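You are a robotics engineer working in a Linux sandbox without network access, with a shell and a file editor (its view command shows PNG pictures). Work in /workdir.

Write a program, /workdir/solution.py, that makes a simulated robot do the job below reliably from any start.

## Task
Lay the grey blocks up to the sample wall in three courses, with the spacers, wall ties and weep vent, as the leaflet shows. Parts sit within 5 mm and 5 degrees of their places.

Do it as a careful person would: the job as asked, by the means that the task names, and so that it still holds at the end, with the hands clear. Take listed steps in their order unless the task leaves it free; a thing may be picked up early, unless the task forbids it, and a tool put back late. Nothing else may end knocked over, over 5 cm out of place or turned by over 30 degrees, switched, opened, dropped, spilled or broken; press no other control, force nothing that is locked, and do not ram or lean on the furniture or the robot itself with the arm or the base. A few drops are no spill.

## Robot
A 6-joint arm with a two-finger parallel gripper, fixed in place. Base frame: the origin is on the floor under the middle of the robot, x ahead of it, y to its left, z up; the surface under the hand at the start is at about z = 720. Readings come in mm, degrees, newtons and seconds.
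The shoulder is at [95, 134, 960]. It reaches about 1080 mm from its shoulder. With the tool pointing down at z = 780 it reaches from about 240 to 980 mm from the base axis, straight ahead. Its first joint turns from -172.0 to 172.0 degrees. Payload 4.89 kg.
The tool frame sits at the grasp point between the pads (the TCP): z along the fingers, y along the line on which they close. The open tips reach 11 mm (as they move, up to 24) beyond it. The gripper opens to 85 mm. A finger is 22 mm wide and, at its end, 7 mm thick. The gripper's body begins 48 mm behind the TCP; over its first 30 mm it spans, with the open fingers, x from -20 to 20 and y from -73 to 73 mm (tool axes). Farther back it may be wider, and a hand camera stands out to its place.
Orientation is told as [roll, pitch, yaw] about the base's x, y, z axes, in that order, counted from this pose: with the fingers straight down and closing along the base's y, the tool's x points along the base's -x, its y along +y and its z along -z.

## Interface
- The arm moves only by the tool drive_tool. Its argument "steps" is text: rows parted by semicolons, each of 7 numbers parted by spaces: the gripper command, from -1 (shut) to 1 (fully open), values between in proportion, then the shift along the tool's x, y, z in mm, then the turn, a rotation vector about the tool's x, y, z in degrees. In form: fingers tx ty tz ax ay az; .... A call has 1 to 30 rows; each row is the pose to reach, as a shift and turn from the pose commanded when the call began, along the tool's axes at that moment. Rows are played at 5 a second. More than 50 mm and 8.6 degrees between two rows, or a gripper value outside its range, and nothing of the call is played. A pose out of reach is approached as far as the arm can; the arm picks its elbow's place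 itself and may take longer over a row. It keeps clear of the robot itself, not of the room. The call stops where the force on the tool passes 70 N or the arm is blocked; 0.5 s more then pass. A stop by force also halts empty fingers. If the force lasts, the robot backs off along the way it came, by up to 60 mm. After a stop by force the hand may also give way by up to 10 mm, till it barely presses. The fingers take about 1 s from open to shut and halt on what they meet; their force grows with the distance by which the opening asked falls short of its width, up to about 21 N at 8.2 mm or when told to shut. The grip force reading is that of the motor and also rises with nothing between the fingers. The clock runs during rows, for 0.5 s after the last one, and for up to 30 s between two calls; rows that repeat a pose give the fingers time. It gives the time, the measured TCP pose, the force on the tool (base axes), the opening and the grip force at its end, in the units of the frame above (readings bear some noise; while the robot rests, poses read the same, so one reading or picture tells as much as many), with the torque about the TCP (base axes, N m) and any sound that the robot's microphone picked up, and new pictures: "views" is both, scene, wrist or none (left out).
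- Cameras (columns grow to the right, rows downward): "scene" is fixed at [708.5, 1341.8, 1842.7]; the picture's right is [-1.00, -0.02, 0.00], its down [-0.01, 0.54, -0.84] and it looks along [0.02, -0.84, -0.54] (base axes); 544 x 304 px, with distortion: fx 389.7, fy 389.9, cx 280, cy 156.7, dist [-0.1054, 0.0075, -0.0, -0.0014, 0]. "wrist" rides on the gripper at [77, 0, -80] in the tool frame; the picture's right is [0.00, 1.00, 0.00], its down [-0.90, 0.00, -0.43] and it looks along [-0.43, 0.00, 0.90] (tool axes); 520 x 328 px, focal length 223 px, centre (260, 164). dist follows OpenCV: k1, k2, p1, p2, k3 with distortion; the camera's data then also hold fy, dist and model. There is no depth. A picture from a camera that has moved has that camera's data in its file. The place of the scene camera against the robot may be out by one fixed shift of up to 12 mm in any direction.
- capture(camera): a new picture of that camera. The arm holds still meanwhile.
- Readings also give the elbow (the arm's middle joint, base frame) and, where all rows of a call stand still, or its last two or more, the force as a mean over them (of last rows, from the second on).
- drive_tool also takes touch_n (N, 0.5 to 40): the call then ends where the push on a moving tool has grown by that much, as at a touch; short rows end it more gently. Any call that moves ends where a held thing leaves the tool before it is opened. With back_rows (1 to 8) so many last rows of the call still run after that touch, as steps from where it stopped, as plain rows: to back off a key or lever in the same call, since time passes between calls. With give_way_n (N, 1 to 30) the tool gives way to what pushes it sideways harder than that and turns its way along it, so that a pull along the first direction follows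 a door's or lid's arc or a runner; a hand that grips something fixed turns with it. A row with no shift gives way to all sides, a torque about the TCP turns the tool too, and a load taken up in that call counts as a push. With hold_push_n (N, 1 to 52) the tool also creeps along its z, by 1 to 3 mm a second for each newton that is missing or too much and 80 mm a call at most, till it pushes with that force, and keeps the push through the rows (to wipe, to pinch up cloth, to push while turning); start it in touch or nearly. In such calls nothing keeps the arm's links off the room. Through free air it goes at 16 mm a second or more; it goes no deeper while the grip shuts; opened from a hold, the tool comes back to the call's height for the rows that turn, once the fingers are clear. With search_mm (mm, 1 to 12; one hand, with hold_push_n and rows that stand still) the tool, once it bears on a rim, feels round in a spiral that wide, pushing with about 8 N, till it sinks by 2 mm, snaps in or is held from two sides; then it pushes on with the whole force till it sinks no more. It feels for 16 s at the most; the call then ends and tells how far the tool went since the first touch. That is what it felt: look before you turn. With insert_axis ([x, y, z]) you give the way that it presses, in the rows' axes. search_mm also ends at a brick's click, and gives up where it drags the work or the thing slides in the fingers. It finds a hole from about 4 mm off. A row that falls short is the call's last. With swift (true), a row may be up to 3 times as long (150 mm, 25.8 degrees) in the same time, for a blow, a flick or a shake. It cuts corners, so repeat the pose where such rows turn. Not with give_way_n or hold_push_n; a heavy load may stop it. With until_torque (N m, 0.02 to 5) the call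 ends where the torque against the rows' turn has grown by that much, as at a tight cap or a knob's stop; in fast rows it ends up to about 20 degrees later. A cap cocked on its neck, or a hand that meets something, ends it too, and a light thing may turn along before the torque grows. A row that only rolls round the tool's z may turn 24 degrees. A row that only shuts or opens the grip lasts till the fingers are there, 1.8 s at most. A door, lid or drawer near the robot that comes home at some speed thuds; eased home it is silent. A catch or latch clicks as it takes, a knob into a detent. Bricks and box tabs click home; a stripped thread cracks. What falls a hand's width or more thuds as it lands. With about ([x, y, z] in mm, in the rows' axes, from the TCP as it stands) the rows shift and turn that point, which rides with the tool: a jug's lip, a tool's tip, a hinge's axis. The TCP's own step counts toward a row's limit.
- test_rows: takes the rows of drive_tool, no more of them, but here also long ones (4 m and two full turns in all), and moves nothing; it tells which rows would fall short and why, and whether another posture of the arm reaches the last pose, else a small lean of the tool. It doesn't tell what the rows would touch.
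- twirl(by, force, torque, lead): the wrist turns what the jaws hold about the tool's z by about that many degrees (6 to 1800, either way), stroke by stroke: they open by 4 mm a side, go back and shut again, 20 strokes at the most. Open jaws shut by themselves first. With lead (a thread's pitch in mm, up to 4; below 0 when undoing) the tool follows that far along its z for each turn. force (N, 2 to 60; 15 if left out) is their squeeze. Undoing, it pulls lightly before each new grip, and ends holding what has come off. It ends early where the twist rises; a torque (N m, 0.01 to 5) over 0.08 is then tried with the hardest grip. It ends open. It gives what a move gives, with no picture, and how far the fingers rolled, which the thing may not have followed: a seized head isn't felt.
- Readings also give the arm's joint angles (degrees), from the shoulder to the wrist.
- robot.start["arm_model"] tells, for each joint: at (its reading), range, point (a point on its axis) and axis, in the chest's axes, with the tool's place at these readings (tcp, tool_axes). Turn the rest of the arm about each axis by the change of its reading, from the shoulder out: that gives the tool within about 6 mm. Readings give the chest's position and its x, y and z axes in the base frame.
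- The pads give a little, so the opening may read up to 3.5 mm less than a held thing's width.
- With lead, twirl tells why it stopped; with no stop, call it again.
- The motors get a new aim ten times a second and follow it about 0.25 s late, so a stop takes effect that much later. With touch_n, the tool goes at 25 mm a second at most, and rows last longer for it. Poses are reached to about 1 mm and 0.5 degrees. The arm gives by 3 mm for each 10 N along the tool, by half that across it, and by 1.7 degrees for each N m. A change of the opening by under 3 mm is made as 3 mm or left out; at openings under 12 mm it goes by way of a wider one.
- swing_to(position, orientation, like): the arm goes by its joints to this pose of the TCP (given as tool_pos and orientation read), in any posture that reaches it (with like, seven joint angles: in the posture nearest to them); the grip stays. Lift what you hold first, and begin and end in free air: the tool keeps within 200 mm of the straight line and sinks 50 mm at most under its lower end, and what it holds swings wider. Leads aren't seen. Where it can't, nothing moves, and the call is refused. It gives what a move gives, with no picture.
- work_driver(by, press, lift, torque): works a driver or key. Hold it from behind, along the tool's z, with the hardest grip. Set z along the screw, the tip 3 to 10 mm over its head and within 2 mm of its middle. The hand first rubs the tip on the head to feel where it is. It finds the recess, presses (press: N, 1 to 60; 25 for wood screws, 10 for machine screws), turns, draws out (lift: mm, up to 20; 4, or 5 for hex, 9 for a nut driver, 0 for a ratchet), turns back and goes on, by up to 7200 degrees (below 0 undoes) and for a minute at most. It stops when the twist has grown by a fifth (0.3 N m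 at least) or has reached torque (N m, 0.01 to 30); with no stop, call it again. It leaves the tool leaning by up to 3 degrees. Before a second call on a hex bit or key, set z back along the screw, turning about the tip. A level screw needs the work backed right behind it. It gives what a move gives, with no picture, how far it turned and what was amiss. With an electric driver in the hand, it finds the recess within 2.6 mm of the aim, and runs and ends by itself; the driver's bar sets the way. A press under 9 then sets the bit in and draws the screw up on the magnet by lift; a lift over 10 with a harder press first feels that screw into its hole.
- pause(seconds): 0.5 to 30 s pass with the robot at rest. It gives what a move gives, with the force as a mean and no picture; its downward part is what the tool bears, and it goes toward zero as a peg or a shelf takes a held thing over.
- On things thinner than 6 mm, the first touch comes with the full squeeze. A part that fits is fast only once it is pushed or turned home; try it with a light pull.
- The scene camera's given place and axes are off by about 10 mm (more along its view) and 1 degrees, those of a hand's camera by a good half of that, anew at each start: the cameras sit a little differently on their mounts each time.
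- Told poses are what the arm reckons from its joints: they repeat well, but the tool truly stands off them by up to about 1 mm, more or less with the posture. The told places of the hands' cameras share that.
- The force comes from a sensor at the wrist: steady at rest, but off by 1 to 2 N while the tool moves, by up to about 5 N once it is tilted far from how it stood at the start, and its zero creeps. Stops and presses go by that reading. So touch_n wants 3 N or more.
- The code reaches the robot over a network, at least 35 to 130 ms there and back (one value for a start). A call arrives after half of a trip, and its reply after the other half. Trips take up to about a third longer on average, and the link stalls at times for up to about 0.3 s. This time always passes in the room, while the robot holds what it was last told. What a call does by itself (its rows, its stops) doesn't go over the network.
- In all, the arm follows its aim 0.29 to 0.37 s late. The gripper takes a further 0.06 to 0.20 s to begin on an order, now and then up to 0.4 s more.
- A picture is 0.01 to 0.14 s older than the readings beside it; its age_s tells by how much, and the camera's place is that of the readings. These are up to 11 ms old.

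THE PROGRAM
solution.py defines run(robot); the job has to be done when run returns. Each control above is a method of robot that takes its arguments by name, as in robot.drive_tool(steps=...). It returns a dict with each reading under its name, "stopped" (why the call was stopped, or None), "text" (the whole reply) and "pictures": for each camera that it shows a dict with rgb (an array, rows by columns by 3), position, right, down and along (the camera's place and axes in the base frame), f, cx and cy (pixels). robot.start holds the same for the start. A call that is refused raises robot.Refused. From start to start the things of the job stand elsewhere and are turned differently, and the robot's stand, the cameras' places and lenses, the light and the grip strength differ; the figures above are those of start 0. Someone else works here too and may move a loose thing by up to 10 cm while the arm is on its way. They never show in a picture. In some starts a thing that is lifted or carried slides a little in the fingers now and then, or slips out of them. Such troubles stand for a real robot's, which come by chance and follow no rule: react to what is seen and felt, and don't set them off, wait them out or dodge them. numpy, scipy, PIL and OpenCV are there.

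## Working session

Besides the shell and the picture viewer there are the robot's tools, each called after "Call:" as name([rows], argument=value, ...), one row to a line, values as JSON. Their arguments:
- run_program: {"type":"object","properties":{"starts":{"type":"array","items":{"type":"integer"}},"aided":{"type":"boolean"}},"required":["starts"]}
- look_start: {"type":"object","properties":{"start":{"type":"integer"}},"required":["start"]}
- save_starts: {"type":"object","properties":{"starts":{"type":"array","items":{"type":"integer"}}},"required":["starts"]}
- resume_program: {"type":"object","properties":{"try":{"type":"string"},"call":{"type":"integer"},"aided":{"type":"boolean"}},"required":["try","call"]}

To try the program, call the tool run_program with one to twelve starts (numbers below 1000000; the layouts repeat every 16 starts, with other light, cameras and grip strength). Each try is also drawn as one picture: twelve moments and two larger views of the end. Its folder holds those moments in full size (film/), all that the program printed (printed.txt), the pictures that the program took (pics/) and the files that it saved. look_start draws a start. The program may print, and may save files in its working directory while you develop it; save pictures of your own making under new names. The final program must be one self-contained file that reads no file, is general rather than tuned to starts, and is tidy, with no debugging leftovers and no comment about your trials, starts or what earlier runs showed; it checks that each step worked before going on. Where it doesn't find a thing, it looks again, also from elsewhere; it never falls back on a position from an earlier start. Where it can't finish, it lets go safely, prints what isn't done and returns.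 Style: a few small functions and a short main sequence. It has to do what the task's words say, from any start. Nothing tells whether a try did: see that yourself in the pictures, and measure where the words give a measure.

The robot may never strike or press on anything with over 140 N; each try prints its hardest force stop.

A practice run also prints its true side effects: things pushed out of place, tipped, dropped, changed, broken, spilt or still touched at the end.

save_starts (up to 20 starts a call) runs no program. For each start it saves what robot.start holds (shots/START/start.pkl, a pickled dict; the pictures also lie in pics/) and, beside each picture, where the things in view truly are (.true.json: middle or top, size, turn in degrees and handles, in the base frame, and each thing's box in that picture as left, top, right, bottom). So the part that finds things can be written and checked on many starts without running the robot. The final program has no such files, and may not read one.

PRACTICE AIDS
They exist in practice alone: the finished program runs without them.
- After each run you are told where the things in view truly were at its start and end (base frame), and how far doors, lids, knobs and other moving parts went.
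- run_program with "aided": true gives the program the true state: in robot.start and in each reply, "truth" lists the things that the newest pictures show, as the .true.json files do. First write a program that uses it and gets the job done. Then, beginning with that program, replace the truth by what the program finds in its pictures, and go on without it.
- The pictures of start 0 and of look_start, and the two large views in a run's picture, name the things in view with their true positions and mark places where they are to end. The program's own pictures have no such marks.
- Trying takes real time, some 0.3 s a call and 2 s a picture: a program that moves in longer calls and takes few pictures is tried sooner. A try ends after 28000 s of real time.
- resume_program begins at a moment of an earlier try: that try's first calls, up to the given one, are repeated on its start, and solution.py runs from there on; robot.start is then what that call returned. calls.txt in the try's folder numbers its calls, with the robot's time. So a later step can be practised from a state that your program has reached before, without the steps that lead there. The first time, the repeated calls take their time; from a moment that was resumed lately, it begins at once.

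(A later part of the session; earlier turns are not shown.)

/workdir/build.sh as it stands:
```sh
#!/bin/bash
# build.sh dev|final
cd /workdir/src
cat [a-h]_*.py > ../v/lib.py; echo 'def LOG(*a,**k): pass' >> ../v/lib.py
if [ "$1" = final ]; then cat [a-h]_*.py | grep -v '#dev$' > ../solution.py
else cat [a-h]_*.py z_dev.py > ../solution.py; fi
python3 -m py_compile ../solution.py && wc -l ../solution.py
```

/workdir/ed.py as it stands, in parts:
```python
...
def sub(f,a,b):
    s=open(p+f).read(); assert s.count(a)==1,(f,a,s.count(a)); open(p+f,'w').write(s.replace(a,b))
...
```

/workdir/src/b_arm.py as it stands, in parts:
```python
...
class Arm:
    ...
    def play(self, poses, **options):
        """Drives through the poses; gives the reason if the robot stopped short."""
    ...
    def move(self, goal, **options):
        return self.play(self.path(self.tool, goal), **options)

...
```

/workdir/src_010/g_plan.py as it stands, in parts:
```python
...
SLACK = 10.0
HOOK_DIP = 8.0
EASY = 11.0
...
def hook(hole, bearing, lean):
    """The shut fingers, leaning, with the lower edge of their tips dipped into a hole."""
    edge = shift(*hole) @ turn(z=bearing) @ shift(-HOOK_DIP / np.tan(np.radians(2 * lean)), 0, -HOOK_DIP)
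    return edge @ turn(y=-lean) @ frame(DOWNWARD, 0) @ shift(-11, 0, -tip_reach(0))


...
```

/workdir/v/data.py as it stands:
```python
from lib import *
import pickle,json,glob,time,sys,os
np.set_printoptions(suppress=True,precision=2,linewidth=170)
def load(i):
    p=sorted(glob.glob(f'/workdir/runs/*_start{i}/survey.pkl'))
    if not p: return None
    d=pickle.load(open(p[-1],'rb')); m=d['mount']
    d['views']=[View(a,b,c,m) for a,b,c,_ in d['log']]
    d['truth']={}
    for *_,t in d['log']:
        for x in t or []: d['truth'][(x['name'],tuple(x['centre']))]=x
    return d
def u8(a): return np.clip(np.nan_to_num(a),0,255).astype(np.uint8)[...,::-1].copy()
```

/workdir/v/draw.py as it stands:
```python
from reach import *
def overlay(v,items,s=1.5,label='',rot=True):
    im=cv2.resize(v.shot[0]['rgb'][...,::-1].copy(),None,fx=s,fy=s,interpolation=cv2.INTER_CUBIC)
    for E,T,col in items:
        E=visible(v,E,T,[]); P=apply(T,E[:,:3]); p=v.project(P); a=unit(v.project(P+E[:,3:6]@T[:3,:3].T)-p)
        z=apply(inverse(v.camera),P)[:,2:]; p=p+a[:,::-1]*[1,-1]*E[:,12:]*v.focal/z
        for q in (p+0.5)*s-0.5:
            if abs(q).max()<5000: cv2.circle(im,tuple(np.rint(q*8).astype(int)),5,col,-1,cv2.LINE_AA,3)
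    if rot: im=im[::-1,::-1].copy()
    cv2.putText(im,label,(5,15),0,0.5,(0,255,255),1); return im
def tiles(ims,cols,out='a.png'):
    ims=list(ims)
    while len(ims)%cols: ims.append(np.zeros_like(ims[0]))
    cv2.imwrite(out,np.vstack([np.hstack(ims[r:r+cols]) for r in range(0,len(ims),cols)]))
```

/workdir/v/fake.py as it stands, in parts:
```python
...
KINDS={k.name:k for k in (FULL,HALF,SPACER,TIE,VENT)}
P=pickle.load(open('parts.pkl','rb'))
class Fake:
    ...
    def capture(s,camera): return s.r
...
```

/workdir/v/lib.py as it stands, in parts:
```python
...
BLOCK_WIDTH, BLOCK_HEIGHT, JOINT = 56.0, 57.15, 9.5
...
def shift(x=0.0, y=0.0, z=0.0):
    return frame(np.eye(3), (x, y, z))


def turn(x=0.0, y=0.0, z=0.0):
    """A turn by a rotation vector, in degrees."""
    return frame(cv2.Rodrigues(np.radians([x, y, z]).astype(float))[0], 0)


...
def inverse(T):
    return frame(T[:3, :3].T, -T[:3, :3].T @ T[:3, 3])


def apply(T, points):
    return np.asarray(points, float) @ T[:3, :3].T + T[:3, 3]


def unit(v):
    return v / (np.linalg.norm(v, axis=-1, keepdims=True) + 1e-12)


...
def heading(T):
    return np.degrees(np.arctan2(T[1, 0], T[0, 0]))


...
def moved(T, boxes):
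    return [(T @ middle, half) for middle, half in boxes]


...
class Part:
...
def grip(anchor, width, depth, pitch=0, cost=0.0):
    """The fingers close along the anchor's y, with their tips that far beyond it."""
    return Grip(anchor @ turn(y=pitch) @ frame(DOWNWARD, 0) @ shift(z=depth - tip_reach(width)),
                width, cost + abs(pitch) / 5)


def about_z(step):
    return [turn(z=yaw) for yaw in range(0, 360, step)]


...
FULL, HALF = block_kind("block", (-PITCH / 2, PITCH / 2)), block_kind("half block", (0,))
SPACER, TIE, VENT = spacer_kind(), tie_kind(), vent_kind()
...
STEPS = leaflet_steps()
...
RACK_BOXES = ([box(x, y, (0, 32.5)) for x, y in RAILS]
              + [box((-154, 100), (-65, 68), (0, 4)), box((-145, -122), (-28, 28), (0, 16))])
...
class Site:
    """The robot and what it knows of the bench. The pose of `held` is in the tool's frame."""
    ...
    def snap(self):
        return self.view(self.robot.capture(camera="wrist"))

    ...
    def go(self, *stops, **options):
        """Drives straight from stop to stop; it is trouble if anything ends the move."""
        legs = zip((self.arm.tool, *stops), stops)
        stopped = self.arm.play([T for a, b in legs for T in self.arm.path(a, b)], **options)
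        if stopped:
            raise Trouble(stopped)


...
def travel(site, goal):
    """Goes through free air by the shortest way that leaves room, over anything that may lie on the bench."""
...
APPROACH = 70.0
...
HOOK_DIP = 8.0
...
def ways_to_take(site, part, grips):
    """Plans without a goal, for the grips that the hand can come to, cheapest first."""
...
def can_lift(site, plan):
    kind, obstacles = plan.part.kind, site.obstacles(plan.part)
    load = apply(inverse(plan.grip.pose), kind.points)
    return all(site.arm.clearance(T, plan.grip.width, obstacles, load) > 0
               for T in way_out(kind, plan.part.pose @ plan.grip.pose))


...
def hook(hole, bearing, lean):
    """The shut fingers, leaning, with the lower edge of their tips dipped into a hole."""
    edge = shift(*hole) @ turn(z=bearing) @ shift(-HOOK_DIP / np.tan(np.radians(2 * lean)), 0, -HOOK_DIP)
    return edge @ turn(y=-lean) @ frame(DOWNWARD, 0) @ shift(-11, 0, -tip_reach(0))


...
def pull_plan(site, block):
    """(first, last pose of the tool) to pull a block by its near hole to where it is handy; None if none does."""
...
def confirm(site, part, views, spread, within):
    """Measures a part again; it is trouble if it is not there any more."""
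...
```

View /workdir/start0/pics/000_scene.png

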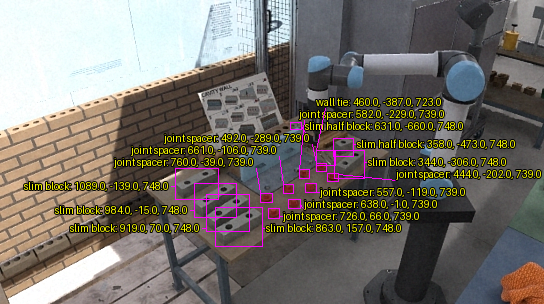

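```bash
cd /workdir && cat v/lg.py v/ev.py v/fake.py v/mkresume.py v/body.py; ls runs/011_start19 runs/011_start19/film; nproc; free -g
```

```text
import sys,glob,re
# condensed log: only unusual lines
for d in sorted(glob.glob(f'/workdir/runs/{sys.argv[1]}*')):
    L=open(d+'/printed.txt').read().splitlines(); print('==',d.split('/')[-1],L[-1][:12]); last=None; rep=0; lo={}
    for l in L:
        m=re.match(r'\[(\d+) t\d+\] (confirm|held) (.*) q([\d.-]+) at (.*) \| (.*) d ((?:\S+ ){5}\S+)',l); show=None
        if m:
            k=m[3]; q=float(m[4]); lo[k]=min(lo.get(k,1),q); dd=list(map(float,m[7].split()))
            if max(map(abs,dd[:3]))>3 or max(map(abs,dd[3:]))>3 or q<{'spacer':.25,'tie':.34}.get(k,.41): show=f'{m[1]} {m[2]} {k} q{q} at {m[5]} | {m[6]} d {m[7]}'
        elif 'survey' in l: show=re.sub(r' t\d+\]',']',l).replace('half block','H').replace('block','B').replace('spacer','s')[:int(sys.argv[2]) if len(sys.argv)>2 else 20]
        elif ' plan ' in l: show=l if float(l.split('cost ')[1].split()[0])>10 else None
        elif ' down ' in l:
            z=float(l.split('[')[-1].strip(' ]').split()[-1]); show=l[:22]+l[l.rindex('['):] if z<-5.5 or 'stopped' in l and 'force on the tool changed' not in l else None
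        elif 'shut' in l: pass
        else: show=l[:125]
        if show:
            key=re.sub(r'[\d.-]+','',show)[:40]
            if key in (last or ()) and rep>3: rep+=1; continue
            rep=rep+1 if key in (last or ()) else 0; last=((last or ())+(key,))[-3:]; print('  ',show)
    print('   min q',lo)
from data import *
KINDS={k.name:k for k in (FULL,HALF,SPACER,TIE,VENT)}
def events(run):
    run=glob.glob(f'/workdir/runs/{run}*')[0]; E=pickle.load(open(run+'/events.pkl','rb'))
    for e in E: e['run']=run
    return E
@lru_cache
def files(run):
    F=sorted(glob.glob(run+'/pics/*_wrist.png'),key=lambda f:int(os.path.basename(f).split('_')[0]))[1:]
    N=[int(l.split()[0]) for l in open(run+'/calls.txt') if 'capture' in l]
    return dict(zip(N,F))
def views_of(e):
    out=[]
    for p,tool,op in e['views']:
        f=files(e['run'])[p['n']]
        out.append(View(dict(p,rgb=cv2.imread(f)[...,::-1].copy()),tool,op,e['mount']))
    return out
def blockers_of(e): return moved(e['wall'],ROOM_BOXES)+e['rack']+boxes_of([Part(KINDS[n],T) for n,T in e['loose']+e['laid']])
def overlay(v,items,s=1.5,label='',crop=None):
    im=cv2.resize(v.shot[0]['rgb'][...,::-1].copy(),None,fx=s,fy=s,interpolation=cv2.INTER_CUBIC)
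    m=cv2.resize(np.isnan(v.rgb[...,0]).astype(np.uint8),im.shape[1::-1],interpolation=cv2.INTER_NEAREST)
    cv2.drawContours(im,cv2.findContours(m,cv2.RETR_LIST,cv2.CHAIN_APPROX_NONE)[0],-1,(255,200,0),1)
    for E,T,col in items:
        E=visible(v,E,T,[]); P=apply(T,E[:,:3]); p=v.project(P); a=unit(v.project(P+E[:,3:6]@T[:3,:3].T)-p)
        z=apply(inverse(v.camera),P)[:,2:]; p=p+a[:,::-1]*[1,-1]*E[:,12:]*v.focal/z
        for q in (p+0.5)*s-0.5:
            if abs(q).max()<5000: cv2.circle(im,tuple(np.rint(q*8).astype(int)),9,col,-1,cv2.LINE_AA,3)
    if crop: im=im[int(crop[2]*s):int(crop[3]*s),int(crop[0]*s):int(crop[1]*s)].copy()
    cv2.putText(im,label,(5,15),0,0.5,(0,255,255),1); return im
def tiles(ims,cols,out='a.png'):
    ims=list(ims)
    while len(ims)%cols: ims.append(np.zeros_like(ims[0]))
    cv2.imwrite(out,np.vstack([np.hstack(ims[r:r+cols]) for r in range(0,len(ims),cols)]))
if __name__=='__main__':
    E=events(sys.argv[1]); s=float(sys.argv[2]); cols=int(sys.argv[3]); crop=eval(sys.argv[4]); ims=[]
    for n in map(int,sys.argv[5:]):
        e=[e for e in E if e['n']==n and e['part']][0]; k=KINDS[e['part'][0]]
        for v in views_of(e): ims.append(overlay(v,[(k.edges,e['part'][1],(0,255,0)),(k.edges,e['T'],(255,0,255))],s,f"{n} {e['tag']} {e['grade']:.2f}",crop))
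    tiles(ims,cols)
import lib
from data import *
KINDS={k.name:k for k in (FULL,HALF,SPACER,TIE,VENT)}
P=pickle.load(open('parts.pkl','rb'))
class Fake:
    def __init__(s,i):
        s.start=pickle.load(open(f'../shots/{i}/start.pkl','rb')); s.r=dict(s.start); s.rows=0; s.site=None; s.width=0
    def drive_tool(s,steps,**o):
        rows=np.array([list(map(float,r.split())) for r in steps.split(';')]); T=s.site.arm.tool; s.rows+=len(rows)
        prev=np.eye(4)
        for r in rows:
            N=nudge(r[1:]); g=gap(prev,N); assert g[0]<50 and g[1]<8.6,g; prev=N
            if s.site.arm.link_balls(T@N) is None: print('    !! out of reach')
        T=T@N
        s.r=dict(s.r,tool_pos=T[:3,3],orientation=Rotation.from_matrix(T[:3,:3]@DOWNWARD.T).as_euler('xyz',degrees=True),opening=max((rows[-1,0]+1)/2*85,s.width),stopped=None)
        return s.r
    def capture(s,camera): return s.r
O={k:getattr(lib,k) for k in ('take','set_down','pull','release')}
def sim(i,verbose=True,perturb=None):
    r=Fake(i); site=Site(r); r.site=site; site.wall=P[i]['wall']; site.rack=moved(P[i]['rack'],RACK_BOXES)
    site.loose=[Part(KINDS[n],T) for n,T in P[i]['parts']]
    for p in site.loose:
        low=p.points[:,2].min()-site.wall[2,3]
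        if p.kind is TIE and low<0: p.pose=shift(z=-low)@p.pose
    if perturb: perturb(site)
    lib.confirm=lambda *a:None; lib.is_laid=lambda *a:False
    lib.measure_held=lambda site: site.arm.tool@site.held.pose
    def take(site,plan):
        r.width=plan.grip.width; T=plan.part.pose@plan.grip.pose
        if verbose and (plan.cost>10 or tilt(T)>31): print(f'   {len(site.laid)} {plan.part.kind.name} at',apply(inverse(site.wall),plan.part.pose[:3,3]).round(),f'cost {plan.cost:.1f} gripcost {plan.grip.cost:.1f} open {plan.opening:.0f} tilt {tilt(T):.0f}')
        O['take'](site,plan)
    def release(site): O['release'](site); r.width=0
    def set_down(site,goal):
        O['set_down'](site,goal); p=site.loose[-1]
        if p.kind is TIE and abs(goal[2,1])>0.3: print("   rolled"); p.pose=on_bench(site,TIE,goal@turn(x=-np.degrees(np.arcsin(goal[2,1]))))
        if verbose: print('   aside',p.kind.name,apply(inverse(site.wall),goal[:3,3]).round())
    def pull(site,b,first,last):
        O['pull'](site,b,first,last); way=(last-first)[:3,3]; n=round(np.linalg.norm(way)/12)
        hole=min([np.array([x,0,BLOCK_HEIGHT]) for x in ((-50.8,50.8) if b.kind is FULL else (0,))],key=lambda h:np.linalg.norm(apply(b.pose,h)-first[:3,3]))
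        a=inverse(site.wall)@b.pose; b.pose=list(trail(site,b,hole,way/n))[n-1]; c=inverse(site.wall)@b.pose
        print('   pull',len(site.laid),b.kind.name,a[:2,3].round(),round(heading(a)),'->',c[:2,3].round(),round(heading(c)),'lean',round(tilt(first)),(way@site.wall[:3,:3]).round())
    def survey(site,swing=0):
        site.arm.asked=85; r.width=0; site.surveyed=True
        v=look(site,[(t,b+swing,*x) for t,b,*x in BENCH_VIEWS])
        if len(v)<10: print('   views',len(v))
    lib.take,lib.release,lib.set_down,lib.pull,lib.survey=take,release,set_down,pull,survey
    t=time.time()
    try:
        site.go(shift(*site.arm.tool[:2,3],1230)@turn(y=-12)@frame(DOWNWARD,0)); look(site,[((0, 60, 100), 90, 15, 420)]); v=look(site,WALL_VIEWS)
        for kind,place in STEPS: lay(site,kind,site.wall@place)
    except Trouble as e: print('   FAILED',e)
    print(i,'laid',len(site.laid),'rows',r.rows,f'{time.time()-t:.0f}s',flush=True)
Site.snap=lambda s:1
if __name__=='__main__':
    for i in map(int,sys.argv[1:]): sim(i)
# mkresume.py RUN CALL [body.py]: solution.py that goes on from that call with the site's state restored
import sys,pickle,glob,subprocess,base64,re
run=glob.glob(f'/workdir/runs/{sys.argv[1]}*')[0]; call=int(sys.argv[2])
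E=pickle.load(open(run+'/events.pkl','rb')); e=[e for e in E if e['n']<=call+1][-1]
st=pickle.load(open(f"/workdir/shots/{int(run.split('start')[-1])%16}/start.pkl",'rb'))
loose=list(e['loose'])+([e['part']] if e['part'] and e['tag']=='confirm' and e['part'][1][2,3]<e['wall'][2,3]+4 else [])
S=dict(wall=e['wall'],mount=e['mount'],rack=e['rack'],loose=loose,laid=e['laid'],model=st['arm_model'])
subprocess.run(['/workdir/build.sh','dev'])
body=open(sys.argv[3]).read() if len(sys.argv)>3 else '''
def body(site):
    try:
        for kind,place in STEPS[len(site.laid):]: lay(site,kind,site.wall@place)
    except Trouble as t: print('stopped',t)
'''
open('/workdir/solution.py','a').write(f'''
import base64
_S=_pk.loads(base64.b64decode({base64.b64encode(pickle.dumps(S))!r}))
def _run(robot):
    robot.start=dict(robot.pause(seconds=0.5),arm_model=_S['model'],pictures=robot.capture(camera='wrist')['pictures'])
    site=Site(robot); K={{k.name:k for k in (FULL,HALF,SPACER,TIE,VENT)}}
    site.wall,site.mount,site.rack=_S['wall'],_S['mount'],_S['rack']; site.surveyed=True
    site.loose,site.laid=([Part(K[n],T) for n,T in _S[k]] for k in ('loose','laid'))
    body(site)
'''+body)
print(e['n'],e['tag'],len(S['loose']),len(S['laid']))
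def body(site):
    arm=site.arm; w=site.wall
    block=max([p for p in site.loose if p.kind is FULL],key=lambda p:np.linalg.norm(p.pose[:3,3]-arm.shoulder))
    first,last=pull_plan(site,block); arm.asked=0
    def show(s):
        r=arm.reply; t=min([t for t in site.robot.capture(camera='wrist')['truth'] if t['name']=='slim block'],key=lambda t:np.linalg.norm(t['centre']-block.pose[:3,3]))
        print(s,'tool',((arm.tool-first)[:3,3]@w[:3,:3]).round(1),'F',np.array(r['ft_force'])@w[:3,:3],'block',apply(inverse(w),t['centre']),t['yaw']+135,t['tilt'])
    travel(site,first@shift(z=-APPROACH)); confirm(site,block,[site.snap()],block.kind.sliding,4)
    site.go(shift(z=HOOK_DIP+6)@first); show('above')
    print(arm.move(first,touch_n=6)); show('in')
    for s in (4,8,12,16,20,25,30,40):
        arm.move(shift(*s*unit((last-first)[:3,3]))@first); show(s)
runs/011_start19:
calls.txt
events.pkl
film
film.png
pics
printed.txt
solution.py

runs/011_start19/film:
00_0s.png
01_40s.png
02_89s.png
03_137s.png
04_174s.png
05_267s.png
06_338s.png
07_477s.png
08_597s.png
09_826s.png
10_973s.png
11_1127s.png
2
               total        used        free      shared  buff/cache   available
Mem:               3           0           3           0           0           3
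Swap:              0           0           0
```

View /workdir/runs/011_start19/film.png

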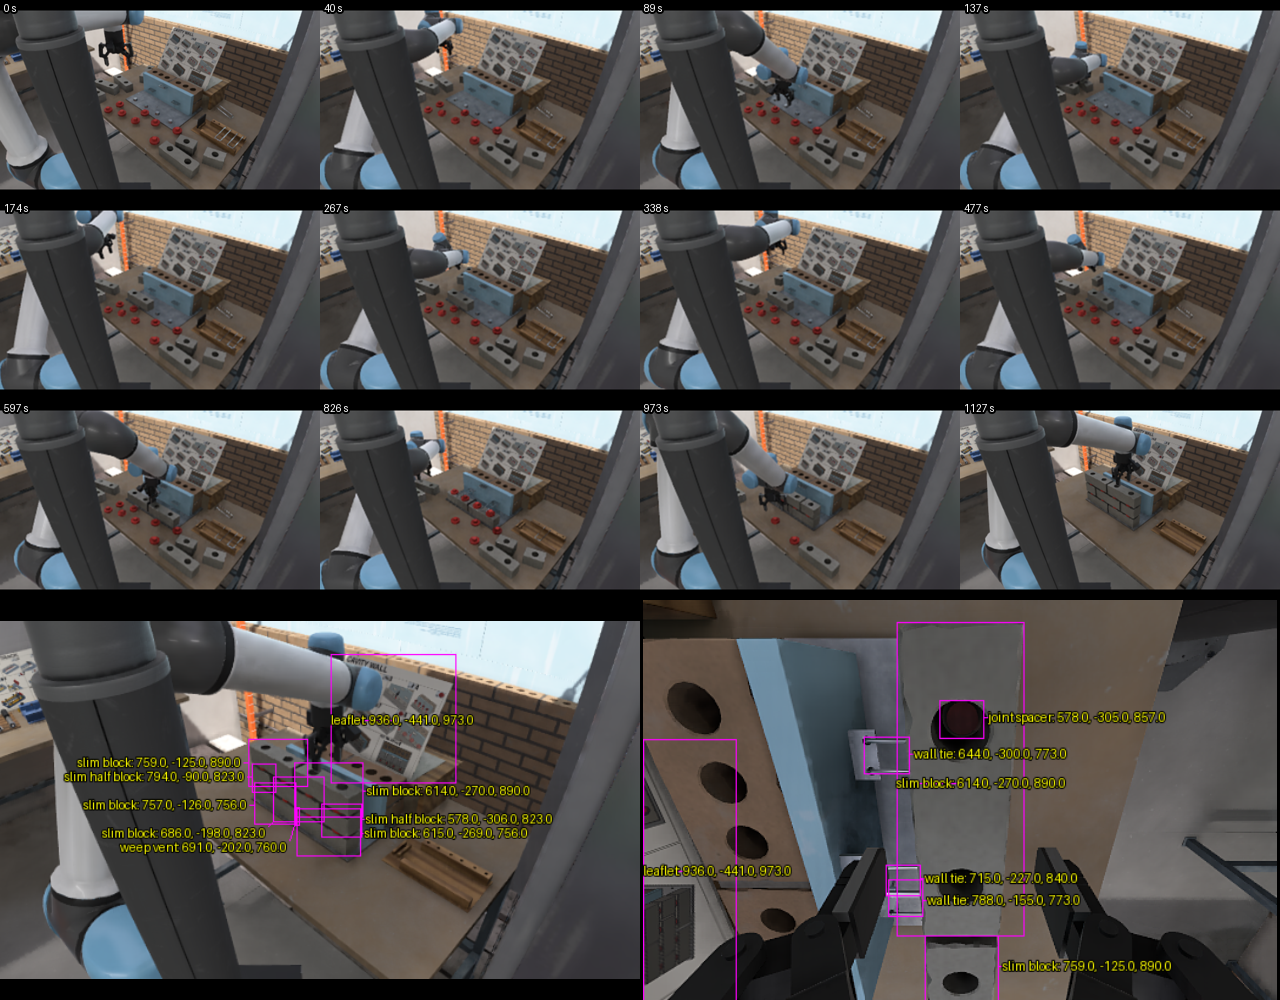

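```bash
cd /workdir && ./build.sh dev && cd v && (timeout 560 python3 fake.py 0 1 2 3 4 5 > o1.txt 2>&1 & timeout 560 python3 fake.py 6 8 9 11 13 7 > o2.txt 2>&1; wait); cat o1.txt o2.txt
```

```text
1328 ../solution.py
   aside spacer [ 420. -140.    0.]
   pull 1 block [-377.  243.] 0 -> [-357.  179.] -39 lean 30 [  8. -96.   0.]
   7 tie at [394. 301.  32.] cost 12.9 gripcost 8.0 open 63 tilt 21
   8 tie at [248.  22.  33.] cost 12.3 gripcost 8.0 open 63 tilt 21
   pull 10 half block [315. 286.] 83 -> [347. 250.] 83 lean 30 [ 31. -36.   0.]
   16 tie at [246.  97.  33.] cost 23.0 gripcost 15.0 open 14 tilt 21
0 laid 19 rows 1985 120s
   aside spacer [  90. -110.    0.]
   0 block at [-343.  164.    0.] cost 10.0 gripcost 6.0 open 82 tilt 30
   16 tie at [453.  94.  35.] cost 11.5 gripcost 8.0 open 46 tilt 0
1 laid 19 rows 1701 111s
   aside spacer [  -0. -110.    0.]
   aside spacer [-120. -170.    0.]
   aside tie [-188. -170.   32.]
   0 block at [-386.  217.    0.] cost 10.1 gripcost 6.0 open 82 tilt 30
   8 tie at [492. 138.  47.] cost 16.3 gripcost 6.0 open 53 tilt 12
   16 tie at [349. 196.  34.] cost 17.4 gripcost 15.0 open 31 tilt 17
2 laid 19 rows 1842 158s
   aside spacer [-240. -140.    0.]
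   pull 1 block [-338.  270.] 117 -> [-312.  155.] 105 lean 30 [  16. -119.    0.]
3 laid 19 rows 1870 145s
   pull 9 block [-393.  -43.] 0 -> [-347.  -33.] 6 lean 30 [45. 15.  0.]
   15 spacer at [247. 216.   0.] cost 15.0 gripcost 8.8 open 76 tilt 44
   16 tie at [442. 134.  36.] cost 18.2 gripcost 15.0 open 21 tilt 4
6 laid 19 rows 1831 95s
   aside spacer [-300.  -80.    0.]
   pull 0 block [-318.  221.] 175 -> [-346.  149.] 124 lean 37 [ -50. -109.    0.]
   15 spacer at [235. 218.   0.] cost 21.0 gripcost 8.8 open 76 tilt 44
8 laid 19 rows 1769 117s
   aside spacer [-270. -140.    0.]
   16 tie at [325. 162.  39.] cost 16.7 gripcost 11.0 open 53 tilt 12
9 laid 19 rows 1684 124s
   pull 1 block [-368.  226.] 59 -> [-339.  156.] 91 lean 30 [ 57. -77.   0.]
11 laid 19 rows 1727 103s
```

```bash
cd /workdir/v && cat data.py mkparts.py && cat > t8.py <<'E'
import lib
from data import *
from fake import Fake,KINDS,P
def mk(i):
    r=Fake(i); site=Site(r); r.site=site; site.wall=P[i]['wall']; site.rack=moved(P[i]['rack'],RACK_BOXES)
    site.loose=[Part(KINDS[n],T) for n,T in P[i]['parts']]; return site
if __name__=='__main__':
  for i in sorted(P):
    site=mk(i); W=inverse(site.wall)
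    print(i,'shoulder',apply(W,site.arm.shoulder).round())
    for p in site.loose:
        if p.kind not in (FULL,HALF): continue
        pl=[q for q in ways_to_take(site,p,p.kind.grips) if can_lift(site,q)]
        c=pl[0].cost if pl else np.inf
        if c<9: continue
        xs=(0,25,50,65,80) if p.kind is FULL else (0,15,30)
        G=[(x*s,pitch,grip(shift(x*s,0,BLOCK_HEIGHT-4)@half,BLOCK_WIDTH,16,pitch)) for x in xs for s in (-1,1) for half in about_z(180) for pitch in range(-60,61,10)]
        e=ways_to_take(site,p,[g for *_,g in G])
        d=p.pose[:3,3]-site.arm.shoulder
        print('   ',p.kind.name,(W@p.pose)[:2,3].round(),'dist',round(np.hypot(*d[:2])),'off radial',round((heading(p.pose)-np.degrees(np.arctan2(d[1],d[0]))+90)%180-90),f'cost {c:.1f} end:',len(e),[(round(q.cost,1),[(x,pt) for x,pt,g in G if g is q.grip][0]) for q in e[:2]])
E
python3 t8.py
```

```text
from lib import *
import pickle,json,glob,time,sys,os
np.set_printoptions(suppress=True,precision=2,linewidth=170)
def load(i):
    p=sorted(glob.glob(f'/workdir/runs/*_start{i}/survey.pkl'))
    if not p: return None
    d=pickle.load(open(p[-1],'rb')); m=d['mount']
    d['views']=[View(a,b,c,m) for a,b,c,_ in d['log']]
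    d['truth']={}
    for *_,t in d['log']:
        for x in t or []: d['truth'][(x['name'],tuple(x['centre']))]=x
    return d
def u8(a): return np.clip(np.nan_to_num(a),0,255).astype(np.uint8)[...,::-1].copy()
from draw import *
out={}
for i in range(16):
    d=load(i)
    if d is None: continue
    w=d['wall']; V=d['views'][-10:]; bl=moved(w,TALL_BOXES); area=(w,(-590,590),(-260,440))
    rk=find_rack(V,area,bl); F=find_blocks(V,area,bl,[]); bl+=boxes_of(F); F+=find_spacers(V,area,bl,F); F+=find_ties(V,area,bl,F,3); F+=find_vent(V,area,bl+moved(rk,RACK_BOXES),rk)
    out[i]=dict(wall=w,rack=rk,parts=[(p.kind.name,p.pose) for p in F],start=d['start']); print(i,len(F),flush=True)
pickle.dump(out,open('parts.pkl','wb'))
0 shoulder [ 252. -582.  240.]
    block [-377.  243.] dist 1038 off radial 52 cost inf end: 0 []
    half block [315. 286.] dist 871 off radial -3 cost inf end: 0 []
1 shoulder [ 251. -584.  240.]
    block [-343.  164.] dist 955 off radial 65 cost 9.0 end: 33 [(np.float64(5.6), (65, 10)), (np.float64(6.0), (25, 20))]
2 shoulder [ 151. -583.  241.]
3 shoulder [ 303. -582.  240.]
    block [-338.  270.] dist 1066 off radial -10 cost inf end: 5 [(np.float64(11.5), (-80, -30)), (np.float64(11.8), (-80, -30))]
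4 shoulder [ 253. -632.  240.]
    block [-361.  231.] dist 1059 off radial 51 cost inf end: 0 []
5 shoulder [ 152. -632.  240.]
    block [-309.  232.] dist 980 off radial 25 cost inf end: 0 []
6 shoulder [ 196. -515.  240.]
    block [-393.  -43.] dist 754 off radial 39 cost inf end: 90 [(np.float64(0.0), (-80, 0)), (np.float64(0.0), (-80, 0))]
    block [-346. -115.] dist 674 off radial 37 cost inf end: 128 [(np.float64(0.0), (80, 0)), (np.float64(0.0), (80, 0))]
7 shoulder [ 203. -582.  241.]
    block [-298.  274.] dist 992 off radial -43 cost inf end: 72 [(np.float64(3.0), (-65, -10)), (np.float64(3.0), (-65, 10))]
    block [-438.  261.] dist 1059 off radial -28 cost inf end: 36 [(np.float64(9.0), (-50, -30)), (np.float64(9.0), (-50, 30))]
8 shoulder [ 303. -583.  240.]
    block [-318.  221.] dist 1016 off radial 47 cost inf end: 0 []
9 shoulder [ 152. -533.  240.]
10 shoulder [   4. -483.  239.]
11 shoulder [ 204. -632.  239.]
    block [-368.  226.] dist 1031 off radial -65 cost inf end: 0 []
13 shoulder [ 101. -582.  240.]
    block [-351.  274.] dist 968 off radial -77 cost inf end: 0 []
14 shoulder [ 302. -534.  239.]
    block [-338.  212.] dist 983 off radial 57 cost inf end: 0 []
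15 shoulder [ 302. -532.  240.]
    block [-319.  226.] dist 979 off radial 33 cost inf end: 0 []
    block [-485.  135.] dist 1032 off radial -52 cost inf end: 12 [(np.float64(12.0), (-80, 40)), (np.float64(13.7), (-80, 40))]
```

```bash
cd /workdir/v && cat > t9.py <<'E'
from t8 import *
for i in sorted(P):
    site=mk(i); W=inverse(site.wall); allp=list(site.loose)
    for p in allp:
        if p.kind not in (FULL,HALF): continue
        out=[]
        for n in (0,9,17):
            site.loose=[p]+[q for q in allp if q.kind is TIE]; site.laid=[Part(k,site.wall@T) for k,T in STEPS[:n]]
            pl=next((q for q in ways_to_take(site,p,p.kind.grips) if can_lift(site,q)),None)
            c=pl.cost if pl else np.inf
            if c<9.5: out.append(None); continue
            xs=(0,25,50,65,80) if p.kind is FULL else (0,15,30)
            G=[(x*s,pitch,grip(shift(x*s,0,BLOCK_HEIGHT-4)@half,BLOCK_WIDTH,16,pitch)) for x in xs for s in (-1,1) for half in about_z(180) for pitch in range(-60,61,10)]
            e=ways_to_take(site,p,[g for *_,g in G])
            out.append(f'n{n}: {c:.1f} end {len(e)} '+str([(round(float(q.cost),1),[(x,pt) for x,pt,g in G if g is q.grip][0]) for q in e[:1]]))
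        d=p.pose[:3,3]-site.arm.shoulder
        if any(out): print(i,p.kind.name,(W@p.pose)[:2,3].round(),'dist',round(np.hypot(*d[:2])),'off',round((heading(p.pose)-np.degrees(np.arctan2(d[1],d[0]))+90)%180-90),out)
E
python3 t9.py
```

```text
0 block [-377.  243.] dist 1038 off 52 ['n0: inf end 0 []', 'n9: inf end 0 []', 'n17: inf end 0 []']
0 half block [315. 286.] dist 871 off -3 ['n0: inf end 0 []', 'n9: inf end 0 []', 'n17: inf end 0 []']
3 block [-338.  270.] dist 1066 off -10 ['n0: inf end 5 [(11.5, (-80, -30))]', 'n9: inf end 5 [(11.5, (-80, -30))]', 'n17: inf end 5 [(13.1, (-80, -20))]']
4 block [-361.  231.] dist 1059 off 51 ['n0: inf end 0 []', 'n9: inf end 0 []', 'n17: inf end 0 []']
5 block [-309.  232.] dist 980 off 25 ['n0: inf end 0 []', 'n9: inf end 0 []', 'n17: inf end 0 []']
7 block [-298.  274.] dist 992 off -43 ['n0: inf end 96 [(3.0, (-65, -10))]', 'n9: inf end 78 [(3.0, (-65, -10))]', 'n17: inf end 54 [(3.0, (-65, -10))]']
7 block [-438.  261.] dist 1059 off -28 ['n0: inf end 60 [(9.0, (-50, -30))]', 'n9: inf end 42 [(9.0, (-50, -30))]', 'n17: inf end 30 [(9.0, (-50, -30))]']
8 block [-318.  221.] dist 1016 off 47 ['n0: inf end 0 []', 'n9: inf end 0 []', 'n17: inf end 0 []']
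11 block [-368.  226.] dist 1031 off -65 ['n0: inf end 0 []', 'n9: inf end 0 []', 'n17: inf end 0 []']
13 block [-351.  274.] dist 968 off -77 ['n0: inf end 0 []', 'n9: inf end 0 []', 'n17: inf end 0 []']
14 block [-338.  212.] dist 983 off 57 ['n0: inf end 0 []', 'n9: inf end 0 []', 'n17: inf end 0 []']
15 block [-319.  226.] dist 979 off 33 ['n0: inf end 0 []', 'n9: inf end 0 []', 'n17: inf end 0 []']
15 block [-485.  135.] dist 1032 off -52 ['n0: inf end 18 [(12.0, (-80, -40))]', 'n9: inf end 18 [(12.0, (-80, -40))]', 'n17: inf end 18 [(12.0, (-80, -40))]']
```

```bash
cd /workdir && cat runs/015_start19/printed.txt | cut -c1-200; grep -n -A2 -E "pull" runs/011_start19/printed.txt | cut -c1-260 | head -40; sed -n 74,90p runs/011_start19/calls.txt | cut -c1-260
```

```text
[4 t161] confirm block q0.52 at -336.7 270.2 0.0 | 0.0 0.0 117.1 d -0.2 -0.2 0.0 0.0 0.0 -0.1 ERR [ 0.7 -1.1  0.6] yaw 0.0 tilt 0
above tool [-0.2 -0.1 14.2] F [ 0.5 -0.5  1.4] block [-337.3  271.3   27.9] 297.0 0
None
in tool [-0.1 -0.2 -0.5] F [ 0.3 -0.3  1.5] block [-337.3  271.3   27.9] 297.0 0
4 tool [ 0.3 -3.8  0.8] F [0.8 0.1 1.2] block [-337.3  271.3   27.9] 297.0 0
8 tool [ 1.6 -5.4  1.2] F [-0.9  5.5  2.9] block [-338.   270.6   27.9] 297.0 0
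12 tool [  2.4 -11.6   2.8] F [-0.6  7.8  6.8] block [-335.9  265.6   27.9] 296.0 0
16 tool [  2.2 -14.3   2.5] F [-0.5 10.3 11.4] block [-335.2  263.5   27.9] 295.0 0
20 tool [  2.5 -19.3   2.5] F [ 0.6 10.2 12.8] block [-333.8  259.3   28.9] 294.0 0
25 tool [  2.9 -24.1   2.1] F [-0.5 12.7 16.7] block [-332.4  255.    27.9] 293.0 0
30 tool [  3.6 -28.8   2. ] F [-2.  14.6 19.6] block [-331.6  250.1   27.9] 292.0 0
40 tool [  5.1 -40.1   1.8] F [-2.3 15.6 21.4] block [-328.8  238.8   27.9] 291.0 0
13:[77 t153] pull [-337.  270.    0.] tilt 30 by [  15. -119.    0.]
14-[79 t159] confirm block q0.49 at -337.0 270.7 0.0 | 0.0 0.0 117.1 d 0.4 -0.1 0.0 0.0 0.0 -0.2 ERR [ 0.3 -0.6  0.6] yaw 0.0 tilt 0
15-[103 t198] survey block(-392,-160), block(-403,-56), block(-334,260), block(360,-173), half block(335,-86), half block(475,-60), spacer(233,-33), spacer(-173,-106), spacer(105,-69), spacer(198,-164), spacer(-178,-188), spacer(-93,-149), spacer(14,-135), spa
16:[103 t198] pull [-334.  260.    0.] tilt 30 by [ 13. -95.   0.]
17-[105 t213] confirm block q0.51 at -333.3 259.7 0.0 | 0.0 0.0 114.1 d -0.5 -0.0 0.0 0.0 0.0 -0.4 ERR [ 0.4 -1.   0.6] yaw -0.9 tilt 0
18-[129 t251] survey block(-391,-160), block(-403,-56), block(-330,249), block(360,-173), half block(335,-87), half block(475,-60), spacer(233,-33), spacer(199,-165), spacer(-173,-106), spacer(-177,-188), spacer(-75,-74), spacer(-93,-149), spacer(105,-70), spa
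19:[129 t251] pull [-330.  249.    0.] tilt 30 by [ 13. -95.   0.]
20-[131 t267] confirm block q0.51 at -329.8 249.6 0.0 | 0.0 0.0 112.0 d 0.2 -0.0 0.0 0.0 0.0 0.0 ERR [ 1.1 -1.2  0.6] yaw -0.1 tilt 0
21-[155 t305] survey block(-392,-160), block(-403,-56), block(360,-173), block(-327,240), half block(335,-87), half block(475,-60), spacer(233,-33), spacer(198,-164), spacer(-173,-106), spacer(-178,-188), spacer(105,-69), spacer(-75,-74), spacer(-93,-149), spa
22:[155 t305] pull [-327.  240.    0.] tilt 30 by [ 11. -71.   0.]
23-[157 t320] confirm block q0.46 at -326.6 238.7 0.0 | 0.0 0.0 109.5 d -0.8 0.1 0.0 0.0 0.0 -0.3 ERR [ 0.8 -1.4  0.6] yaw -0.5 tilt 0
24-[181 t358] survey block(-392,-160), block(-403,-56), block(360,-173), block(-323,230), half block(335,-86), half block(475,-60), spacer(233,-33), spacer(-173,-106), spacer(105,-69), spacer(198,-164), spacer(-178,-188), spacer(-93,-148), spacer(14,-135), spa
25:[181 t358] pull [-323.  230.    0.] tilt 30 by [ -8. -72.   0.]
26-[183 t372] confirm block q0.56 at -323.2 229.1 0.0 | 0.0 0.0 107.2 d -0.6 0.4 0.0 0.0 0.0 -0.2 ERR [ 0.6 -0.5  0.6] yaw -0.8 tilt 0
27-[207 t409] survey block(-391,-160), block(-403,-56), block(360,-173), block(-322,220), half block(335,-87), half block(475,-60), spacer(233,-33), spacer(198,-164), spacer(-177,-188), spacer(-173,-106), spacer(-75,-74), spacer(-93,-148), spacer(105,-69), spa
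28:[207 t409] pull [-322.  220.    0.] tilt 30 by [ -7. -72.   0.]
29-[209 t424] confirm block q0.57 at -321.8 219.8 0.0 | 0.0 0.0 104.9 d 0.2 0.1 0.0 0.0 0.0 -0.1 ERR [-0.1 -0.6  0.6] yaw -0.2 tilt 0
30-[233 t461] survey block(-392,-160), block(-403,-56), block(360,-173), block(-320,209), half block(475,-60), half block(335,-86), spacer(233,-33), spacer(198,-164), spacer(-173,-106), spacer(-178,-188), spacer(105,-69), spacer(-75,-75), spacer(-93,-149), spa
31:[233 t461] pull [-320.  209.    0.] tilt 30 by [  8. -47.   0.]
32-[235 t477] confirm block q0.42 at -320.2 208.6 0.0 | 0.0 0.0 102.4 d -0.4 0.5 0.0 0.0 0.0 0.3 ERR [ 0.8 -1.2  0.6] yaw 0.4 tilt 0
33-[259 t513] survey block(-392,-160), block(-403,-56), block(-316,197), block(360,-173), half block(475,-60), half block(335,-87), spacer(233,-33), spacer(-173,-106), spacer(105,-69), spacer(198,-164), spacer(-178,-188), spacer(-93,-149), spacer(14,-135), spa
74 149.4 s capture
75 151.1 s drive_tool
76 152.6 s drive_tool
77 152.7 s capture
78 158.8 s drive_tool
79 158.9 s capture
80 160.5 s drive_tool
81 162.0 s drive_tool
82 167.7 s drive_tool
83 169.2 s drive_tool
84 173.6 s drive_tool
85 173.7 s capture
86 176.1 s drive_tool
87 176.2 s capture
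88 178.6 s drive_tool
89 178.7 s capture
90 180.7 s drive_tool
```

```bash
cd /workdir && cat > v/body.py <<'E'
def body(site):
    arm=site.arm; w=site.wall
    block=max([p for p in site.loose if p.kind is FULL],key=lambda p:np.linalg.norm(p.pose[:3,3]-arm.shoulder))
    first,last=pull_plan(site,block); arm.asked=0; way=unit((last-first)[:3,3]); bearing=np.degrees(np.arctan2(first[1,2],first[0,2]))
    def truth(): return min([t for t in site.robot.capture(camera='wrist')['truth'] if t['name']=='slim block'],key=lambda t:np.linalg.norm(t['centre']-block.pose[:3,3]))
    def show(s):
        r=arm.reply; t=truth()
        print(s,'tool',((arm.tool-first)[:3,3]@w[:3,:3]).round(1),'F',np.array(r['ft_force'])@w[:3,:3],'block',apply(inverse(w),t['centre']),t['yaw']+135,t['tilt'],'op',r['opening'])
    travel(site,first@shift(z=-APPROACH))
    for name,extra,down,opt in (('plain',0,0,dict(touch_n=25)),('deeper',3,0,dict(touch_n=25)),('down',3,4,dict(touch_n=25)),('slow',0,0,dict(step=2))):
        t=truth(); block.pose=shift(t['centre'][0],t['centre'][1],w[2,3])@turn(z=t['yaw'])
        confirm(site,block,[site.snap()],block.kind.sliding,6)
        hole=min([apply(block.pose,(x,0,BLOCK_HEIGHT)) for x in (-50.8,50.8)],key=lambda h:np.linalg.norm(h-arm.shoulder))
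        first=hook(hole,bearing,30); print(name)
        site.go(shift(z=HOOK_DIP+6)@first)
        print(arm.move(shift(z=-extra)@first,touch_n=6)); show('in')
        print(arm.move(shift(*28*way)@shift(z=-extra-down)@first,**opt)); show('end')
        site.go(shift(z=25)@arm.tool)
E
python3 v/mkresume.py 011_start19 76 v/body.py
```

```text
1328 ../solution.py
77 pull [-337.  270.    0.] tilt 30 by [  15. -119.    0.] 18 1
```

Call:
resume_program(try="011_start19", call=76, aided=true)

```text
start 19: the program ran to its end; ended at 187 s after 35 calls; force stops 0; side effects: none; picture: runs/016_start19/film.png
truly, at the start (base frame, mm): slim block middle [850.0, 192.0, 748.0], turned -131.0 degrees; slim block middle [309.0, -331.0, 748.0], turned -135.0 degrees; joint spacer middle [679.0, 60.0, 739.0], turned -31.0 degrees; joint spacer middle [734.0, 0.0, 739.0], turned 130.0 degrees; joint spacer middle [647.0, -27.0, 739.0], turned -168.0 degrees; joint spacer middle [581.0, -113.0, 739.0], turned -120.0 degrees; slim half block middle [388.0, -374.0, 748.0], turned 59.0 degrees; slim block middle [932.0, 127.0, 748.0], turned -122.0 degrees; slim half block middle [308.0, -491.0, 748.0], turned 63.0 degrees; joint spacer middle [562.0, -224.0, 739.0], turned 151.0 degrees; joint spacer middle [648.0, -161.0, 739.0], turned -90.0 degrees; joint spacer middle [429.0, -223.0, 739.0], turned 96.0 degrees; joint spacer middle [498.0, -339.0, 739.0], turned 172.0 degrees; slim block middle [981.0, 18.0, 748.0], turned 38.0 degrees; slim block middle [1116.0, -151.0, 748.0], turned 162.0 degrees; wall tie middle [660.0, -631.0, 723.0], turned -46.0 degrees
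truly, at the end (base frame, mm): slim block middle [850.0, 192.0, 748.0], turned -131.0 degrees; slim block middle [309.0, -331.0, 748.0], turned -135.0 degrees; joint spacer middle [679.0, 60.0, 739.0], turned -31.0 degrees; joint spacer middle [734.0, 0.0, 739.0], turned 130.0 degrees; joint spacer middle [647.0, -27.0, 739.0], turned -168.0 degrees; joint spacer middle [581.0, -113.0, 739.0], turned -120.0 degrees; slim half block middle [388.0, -374.0, 748.0], turned 59.0 degrees; slim block middle [932.0, 127.0, 748.0], turned -122.0 degrees; slim half block middle [308.0, -491.0, 748.0], turned 63.0 degrees; joint spacer middle [562.0, -224.0, 739.0], turned 151.0 degrees; joint spacer middle [687.0, -92.0, 739.0], turned -62.0 degrees; joint spacer middle [429.0, -223.0, 739.0], turned 96.0 degrees; joint spacer middle [498.0, -339.0, 739.0], turned 172.0 degrees; slim block middle [757.0, -126.0, 756.0], turned 45.0 degrees; slim block middle [1058.0, -119.0, 748.0], turned 152.0 degrees; wall tie middle [660.0, -631.0, 723.0], turned -46.0 degrees
[5 t161] confirm block q0.49 at -336.6 270.2 0.0 | 0.0 0.0 -63.0 d 1.3 0.2 0.0 0.0 0.0 -0.0 ERR [ 0.8 -1.1  0.6] yaw -0.0 tilt 0
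plain
None
in tool [0.2 0.5 0.3] F [ 0.6 -0.4  1.6] block [-337.3  271.3   27.9] 297.0 0 op 0.0
None
end tool [  4.3 -25.3   6.4] F [0.1 4.9 9.3] block [-334.5  262.8   27.9] 296.0 0 op 0.0
[13 t167] confirm block q0.49 at -333.3 261.8 0.0 | 0.0 0.0 -64.7 d 1.4 0.6 0.0 0.0 0.0 -0.8 ERR [ 1.2 -1.   0.6] yaw -0.8 tilt 0
deeper
None
in tool [ 0.3 -0.3 -2.7] F [0.4 0.1 1.5] block [-334.5  262.8   27.9] 296.0 0 op 0.0
None
end tool [  3.8 -24.8   2.6] F [0.6 8.8 8.3] block [-329.5  245.1   27.9] 292.0 0 op 0.0
[21 t174] confirm block q0.44 at -327.9 242.5 0.0 | 0.0 0.0 -68.3 d 0.8 0.6 0.0 0.0 0.0 -0.3 ERR [ 0.9 -0.5  0.6] yaw -0.3 tilt 0
down
None
in tool [-0.3 -0.2 -3.2] F [0.  0.  1.2] block [-328.8  243.    27.9] 292.0 0 op 0.0
None
end tool [  3.8 -23.1   2.2] F [-0.8 11.1 12.3] block [-323.9  228.2   27.9] 289.0 0 op 0.0
[29 t181] confirm block q0.38 at -322.7 224.5 0.0 | 0.0 0.0 -71.9 d 1.2 0.8 0.0 0.0 0.0 0.1 ERR [ 1.1 -0.9  0.6] yaw 0.1 tilt 0
slow
None
in tool [-0.3 -0.4 -0.5] F [ 0.1 -0.1  1.1] block [-323.9  225.3   27.9] 288.0 0 op 0.0
None
end tool [  4.8 -23.9   4.3] F [0.4 8.6 6.7] block [-318.9  209.1   27.9] 287.0 0 op 0.0
```

```bash
cd /workdir && cat ed.py && python3 - <<'E'
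from ed import *
sub('src/g_plan.py','HOOK_DIP = 8.0','HOOK_DIP = 11.0')
sub('src/g_plan.py','shift(-HOOK_DIP / np.tan(np.radians(2 * lean)), 0, -HOOK_DIP)','shift(HOOK_DIP * np.tan(np.radians(lean)) - 12.5, 0, -HOOK_DIP)')
E
cat > v/body.py <<'E'
def body(site):
    arm=site.arm; w=site.wall
    block=max([p for p in site.loose if p.kind is FULL],key=lambda p:np.linalg.norm(p.pose[:3,3]-arm.shoulder))
    first,last=pull_plan(site,block); arm.asked=0; way=unit((last-first)[:3,3]); bearing=np.degrees(np.arctan2(first[1,2],first[0,2]))
    def truth(): return min([t for t in site.robot.capture(camera='wrist')['truth'] if t['name']=='slim block'],key=lambda t:np.linalg.norm(t['centre']-block.pose[:3,3]))
    def show(s):
        r=arm.reply; t=truth()
        print(s,'tool',((arm.tool-first)[:3,3]@w[:3,:3]).round(1),'F',np.array(r['ft_force'])@w[:3,:3],'block',apply(inverse(w),t['centre']),t['yaw']+135,t['tilt'],'op',r['opening'])
    travel(site,first@shift(z=-APPROACH))
    for name,lean,down,opt in (('down',30,5,dict(touch_n=40)),('push',30,0,dict(step=5,hold_push_n=6)),('down44',44,5,dict(touch_n=40)),('push44',44,0,dict(step=5,hold_push_n=6))):
        t=truth(); block.pose=shift(t['centre'][0],t['centre'][1],w[2,3])@turn(z=t['yaw'])
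        try: confirm(site,block,[site.snap()],block.kind.sliding,6)
        except Trouble as e: print(e)
        hole=min([apply(block.pose,(x,0,BLOCK_HEIGHT)) for x in (-50.8,50.8)],key=lambda h:np.linalg.norm(h-arm.shoulder))
        first=hook(hole,bearing,lean); print(name)
        site.go(shift(z=HOOK_DIP+15)@first); site.go(shift(z=HOOK_DIP+6)@first)
        print(arm.move(first,touch_n=6)); show('in')
        step=opt.pop('step',5)
        print(arm.play([shift(*s*way)@shift(z=-min(s/2,down))@first for s in np.arange(step,41,step)],**opt)); show('end')
        site.go(shift(z=30)@arm.tool)
E
python3 v/mkresume.py 011_start19 76 v/body.py
```

```text
p='/workdir/src/'
def sub(f,a,b):
    s=open(p+f).read(); assert s.count(a)==1,(f,a,s.count(a)); open(p+f,'w').write(s.replace(a,b))
def cut(f,a,b,new):
    s=open(p+f).read(); i=s.index(a); j=s.index(b,i) if b else len(s); open(p+f,'w').write(s[:i]+new+s[j:])
1328 ../solution.py
77 pull [-337.  270.    0.] tilt 30 by [  15. -119.    0.] 18 1Traceback (most recent call last):
  File "<stdin>", line 2, in <module>
  File "/workdir/ed.py", line 3, in sub
    s=open(p+f).read(); assert s.count(a)==1,(f,a,s.count(a)); open(p+f,'w').write(s.replace(a,b))
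      ~~~~^^^^^
FileNotFoundError: [Errno 2] No such file or directory: '/workdir/src/src/g_plan.py'
```

Call:
resume_program(try="011_start19", call=76, aided=true)

```text
start 19: the program ran to its end; ended at 194 s after 39 calls; force stops 0; side effects: none; picture: runs/017_start19/film.png
truly, at the start (base frame, mm): slim block middle [850.0, 192.0, 748.0], turned -131.0 degrees; slim block middle [309.0, -331.0, 748.0], turned -135.0 degrees; joint spacer middle [679.0, 60.0, 739.0], turned -31.0 degrees; joint spacer middle [734.0, 0.0, 739.0], turned 130.0 degrees; joint spacer middle [647.0, -27.0, 739.0], turned -168.0 degrees; joint spacer middle [581.0, -113.0, 739.0], turned -120.0 degrees; slim half block middle [388.0, -374.0, 748.0], turned 59.0 degrees; slim block middle [932.0, 127.0, 748.0], turned -122.0 degrees; slim half block middle [308.0, -491.0, 748.0], turned 63.0 degrees; joint spacer middle [562.0, -224.0, 739.0], turned 151.0 degrees; joint spacer middle [648.0, -161.0, 739.0], turned -90.0 degrees; joint spacer middle [429.0, -223.0, 739.0], turned 96.0 degrees; joint spacer middle [498.0, -339.0, 739.0], turned 172.0 degrees; slim block middle [981.0, 18.0, 748.0], turned 38.0 degrees; slim block middle [1116.0, -151.0, 748.0], turned 162.0 degrees; wall tie middle [660.0, -631.0, 723.0], turned -46.0 degrees
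truly, at the end (base frame, mm): slim block middle [850.0, 192.0, 748.0], turned -131.0 degrees; slim block middle [309.0, -331.0, 748.0], turned -135.0 degrees; joint spacer middle [679.0, 60.0, 739.0], turned -31.0 degrees; joint spacer middle [734.0, 0.0, 739.0], turned 130.0 degrees; joint spacer middle [647.0, -27.0, 739.0], turned -168.0 degrees; joint spacer middle [581.0, -113.0, 739.0], turned -120.0 degrees; slim half block middle [388.0, -374.0, 748.0], turned 59.0 degrees; slim block middle [932.0, 127.0, 748.0], turned -122.0 degrees; slim half block middle [308.0, -491.0, 748.0], turned 63.0 degrees; joint spacer middle [562.0, -224.0, 739.0], turned 151.0 degrees; joint spacer middle [687.0, -92.0, 739.0], turned -62.0 degrees; joint spacer middle [429.0, -223.0, 739.0], turned 96.0 degrees; joint spacer middle [498.0, -339.0, 739.0], turned 172.0 degrees; slim block middle [757.0, -126.0, 756.0], turned 45.0 degrees; slim block middle [1031.0, -102.0, 748.0], turned 147.0 degrees; wall tie middle [660.0, -631.0, 723.0], turned -46.0 degrees
[5 t161] confirm block q0.51 at -336.5 270.2 0.0 | 0.0 0.0 -63.0 d 1.3 0.3 0.0 0.0 0.0 -0.1 ERR [ 0.8 -1.1  0.6] yaw -0.1 tilt 0
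down
None
in tool [ 0.4 -0.5 -0.4] F [ 0.5 -0.4  1.5] block [-337.3  271.3   27.9] 297.0 0 op 0.0
None
end tool [  5.5 -36.2   2.2] F [-0.9 10.3  9.6] block [-328.8  243.    27.9] 292.0 0 op 0.0
[14 t169] confirm block q0.45 at -327.6 240.2 0.0 | 0.0 0.0 -68.6 d 0.8 0.2 0.0 0.0 0.0 0.3 ERR [ 0.5 -0.7  0.6] yaw 0.3 tilt 0
push
None
in tool [ 0.1 -0.3 -0.1] F [ 0.6 -0.2  1. ] block [-328.1  240.9   27.9] 291.0 0 op 0.0
None
end tool [  4.4 -27.2   2.1] F [-0.9 14.8 19.1] block [-322.4  221.1   27.9] 288.0 0 op 0.0
[23 t177] confirm block q0.34 at -320.7 216.9 0.0 | 0.0 0.0 -73.5 d 1.0 0.8 0.0 0.0 0.0 -0.5 ERR [ 1.  -0.7  0.6] yaw -0.5 tilt 0
the block is not where it was
down44
None
in tool [ 0.6  0.2 -0.6] F [ 0.  -0.8  2.6] block [-321.7  217.6   27.9] 287.0 0 op 0.0
None
end tool [  5.7 -34.4   3.1] F [-2.1 11.3 12.4] block [-315.3  194.2   27.9] 284.0 0 op 0.0
[32 t186] confirm block q0.38 at -315.2 191.0 0.0 | 0.0 0.0 -75.8 d 1.3 0.6 0.0 0.0 0.0 0.2 ERR [ 0.9 -1.1  0.6] yaw 0.2 tilt 0
push44
None
in tool [0.4 0.  0. ] F [ 0.5 -0.5  2.1] block [-316.   192.1   27.9] 284.0 0 op 0.0
None
end tool [  2.8 -20.8   0.6] F [-2.1 14.1 22.7] block [-313.2  179.4   27.9] 282.0 0 op 0.0
```

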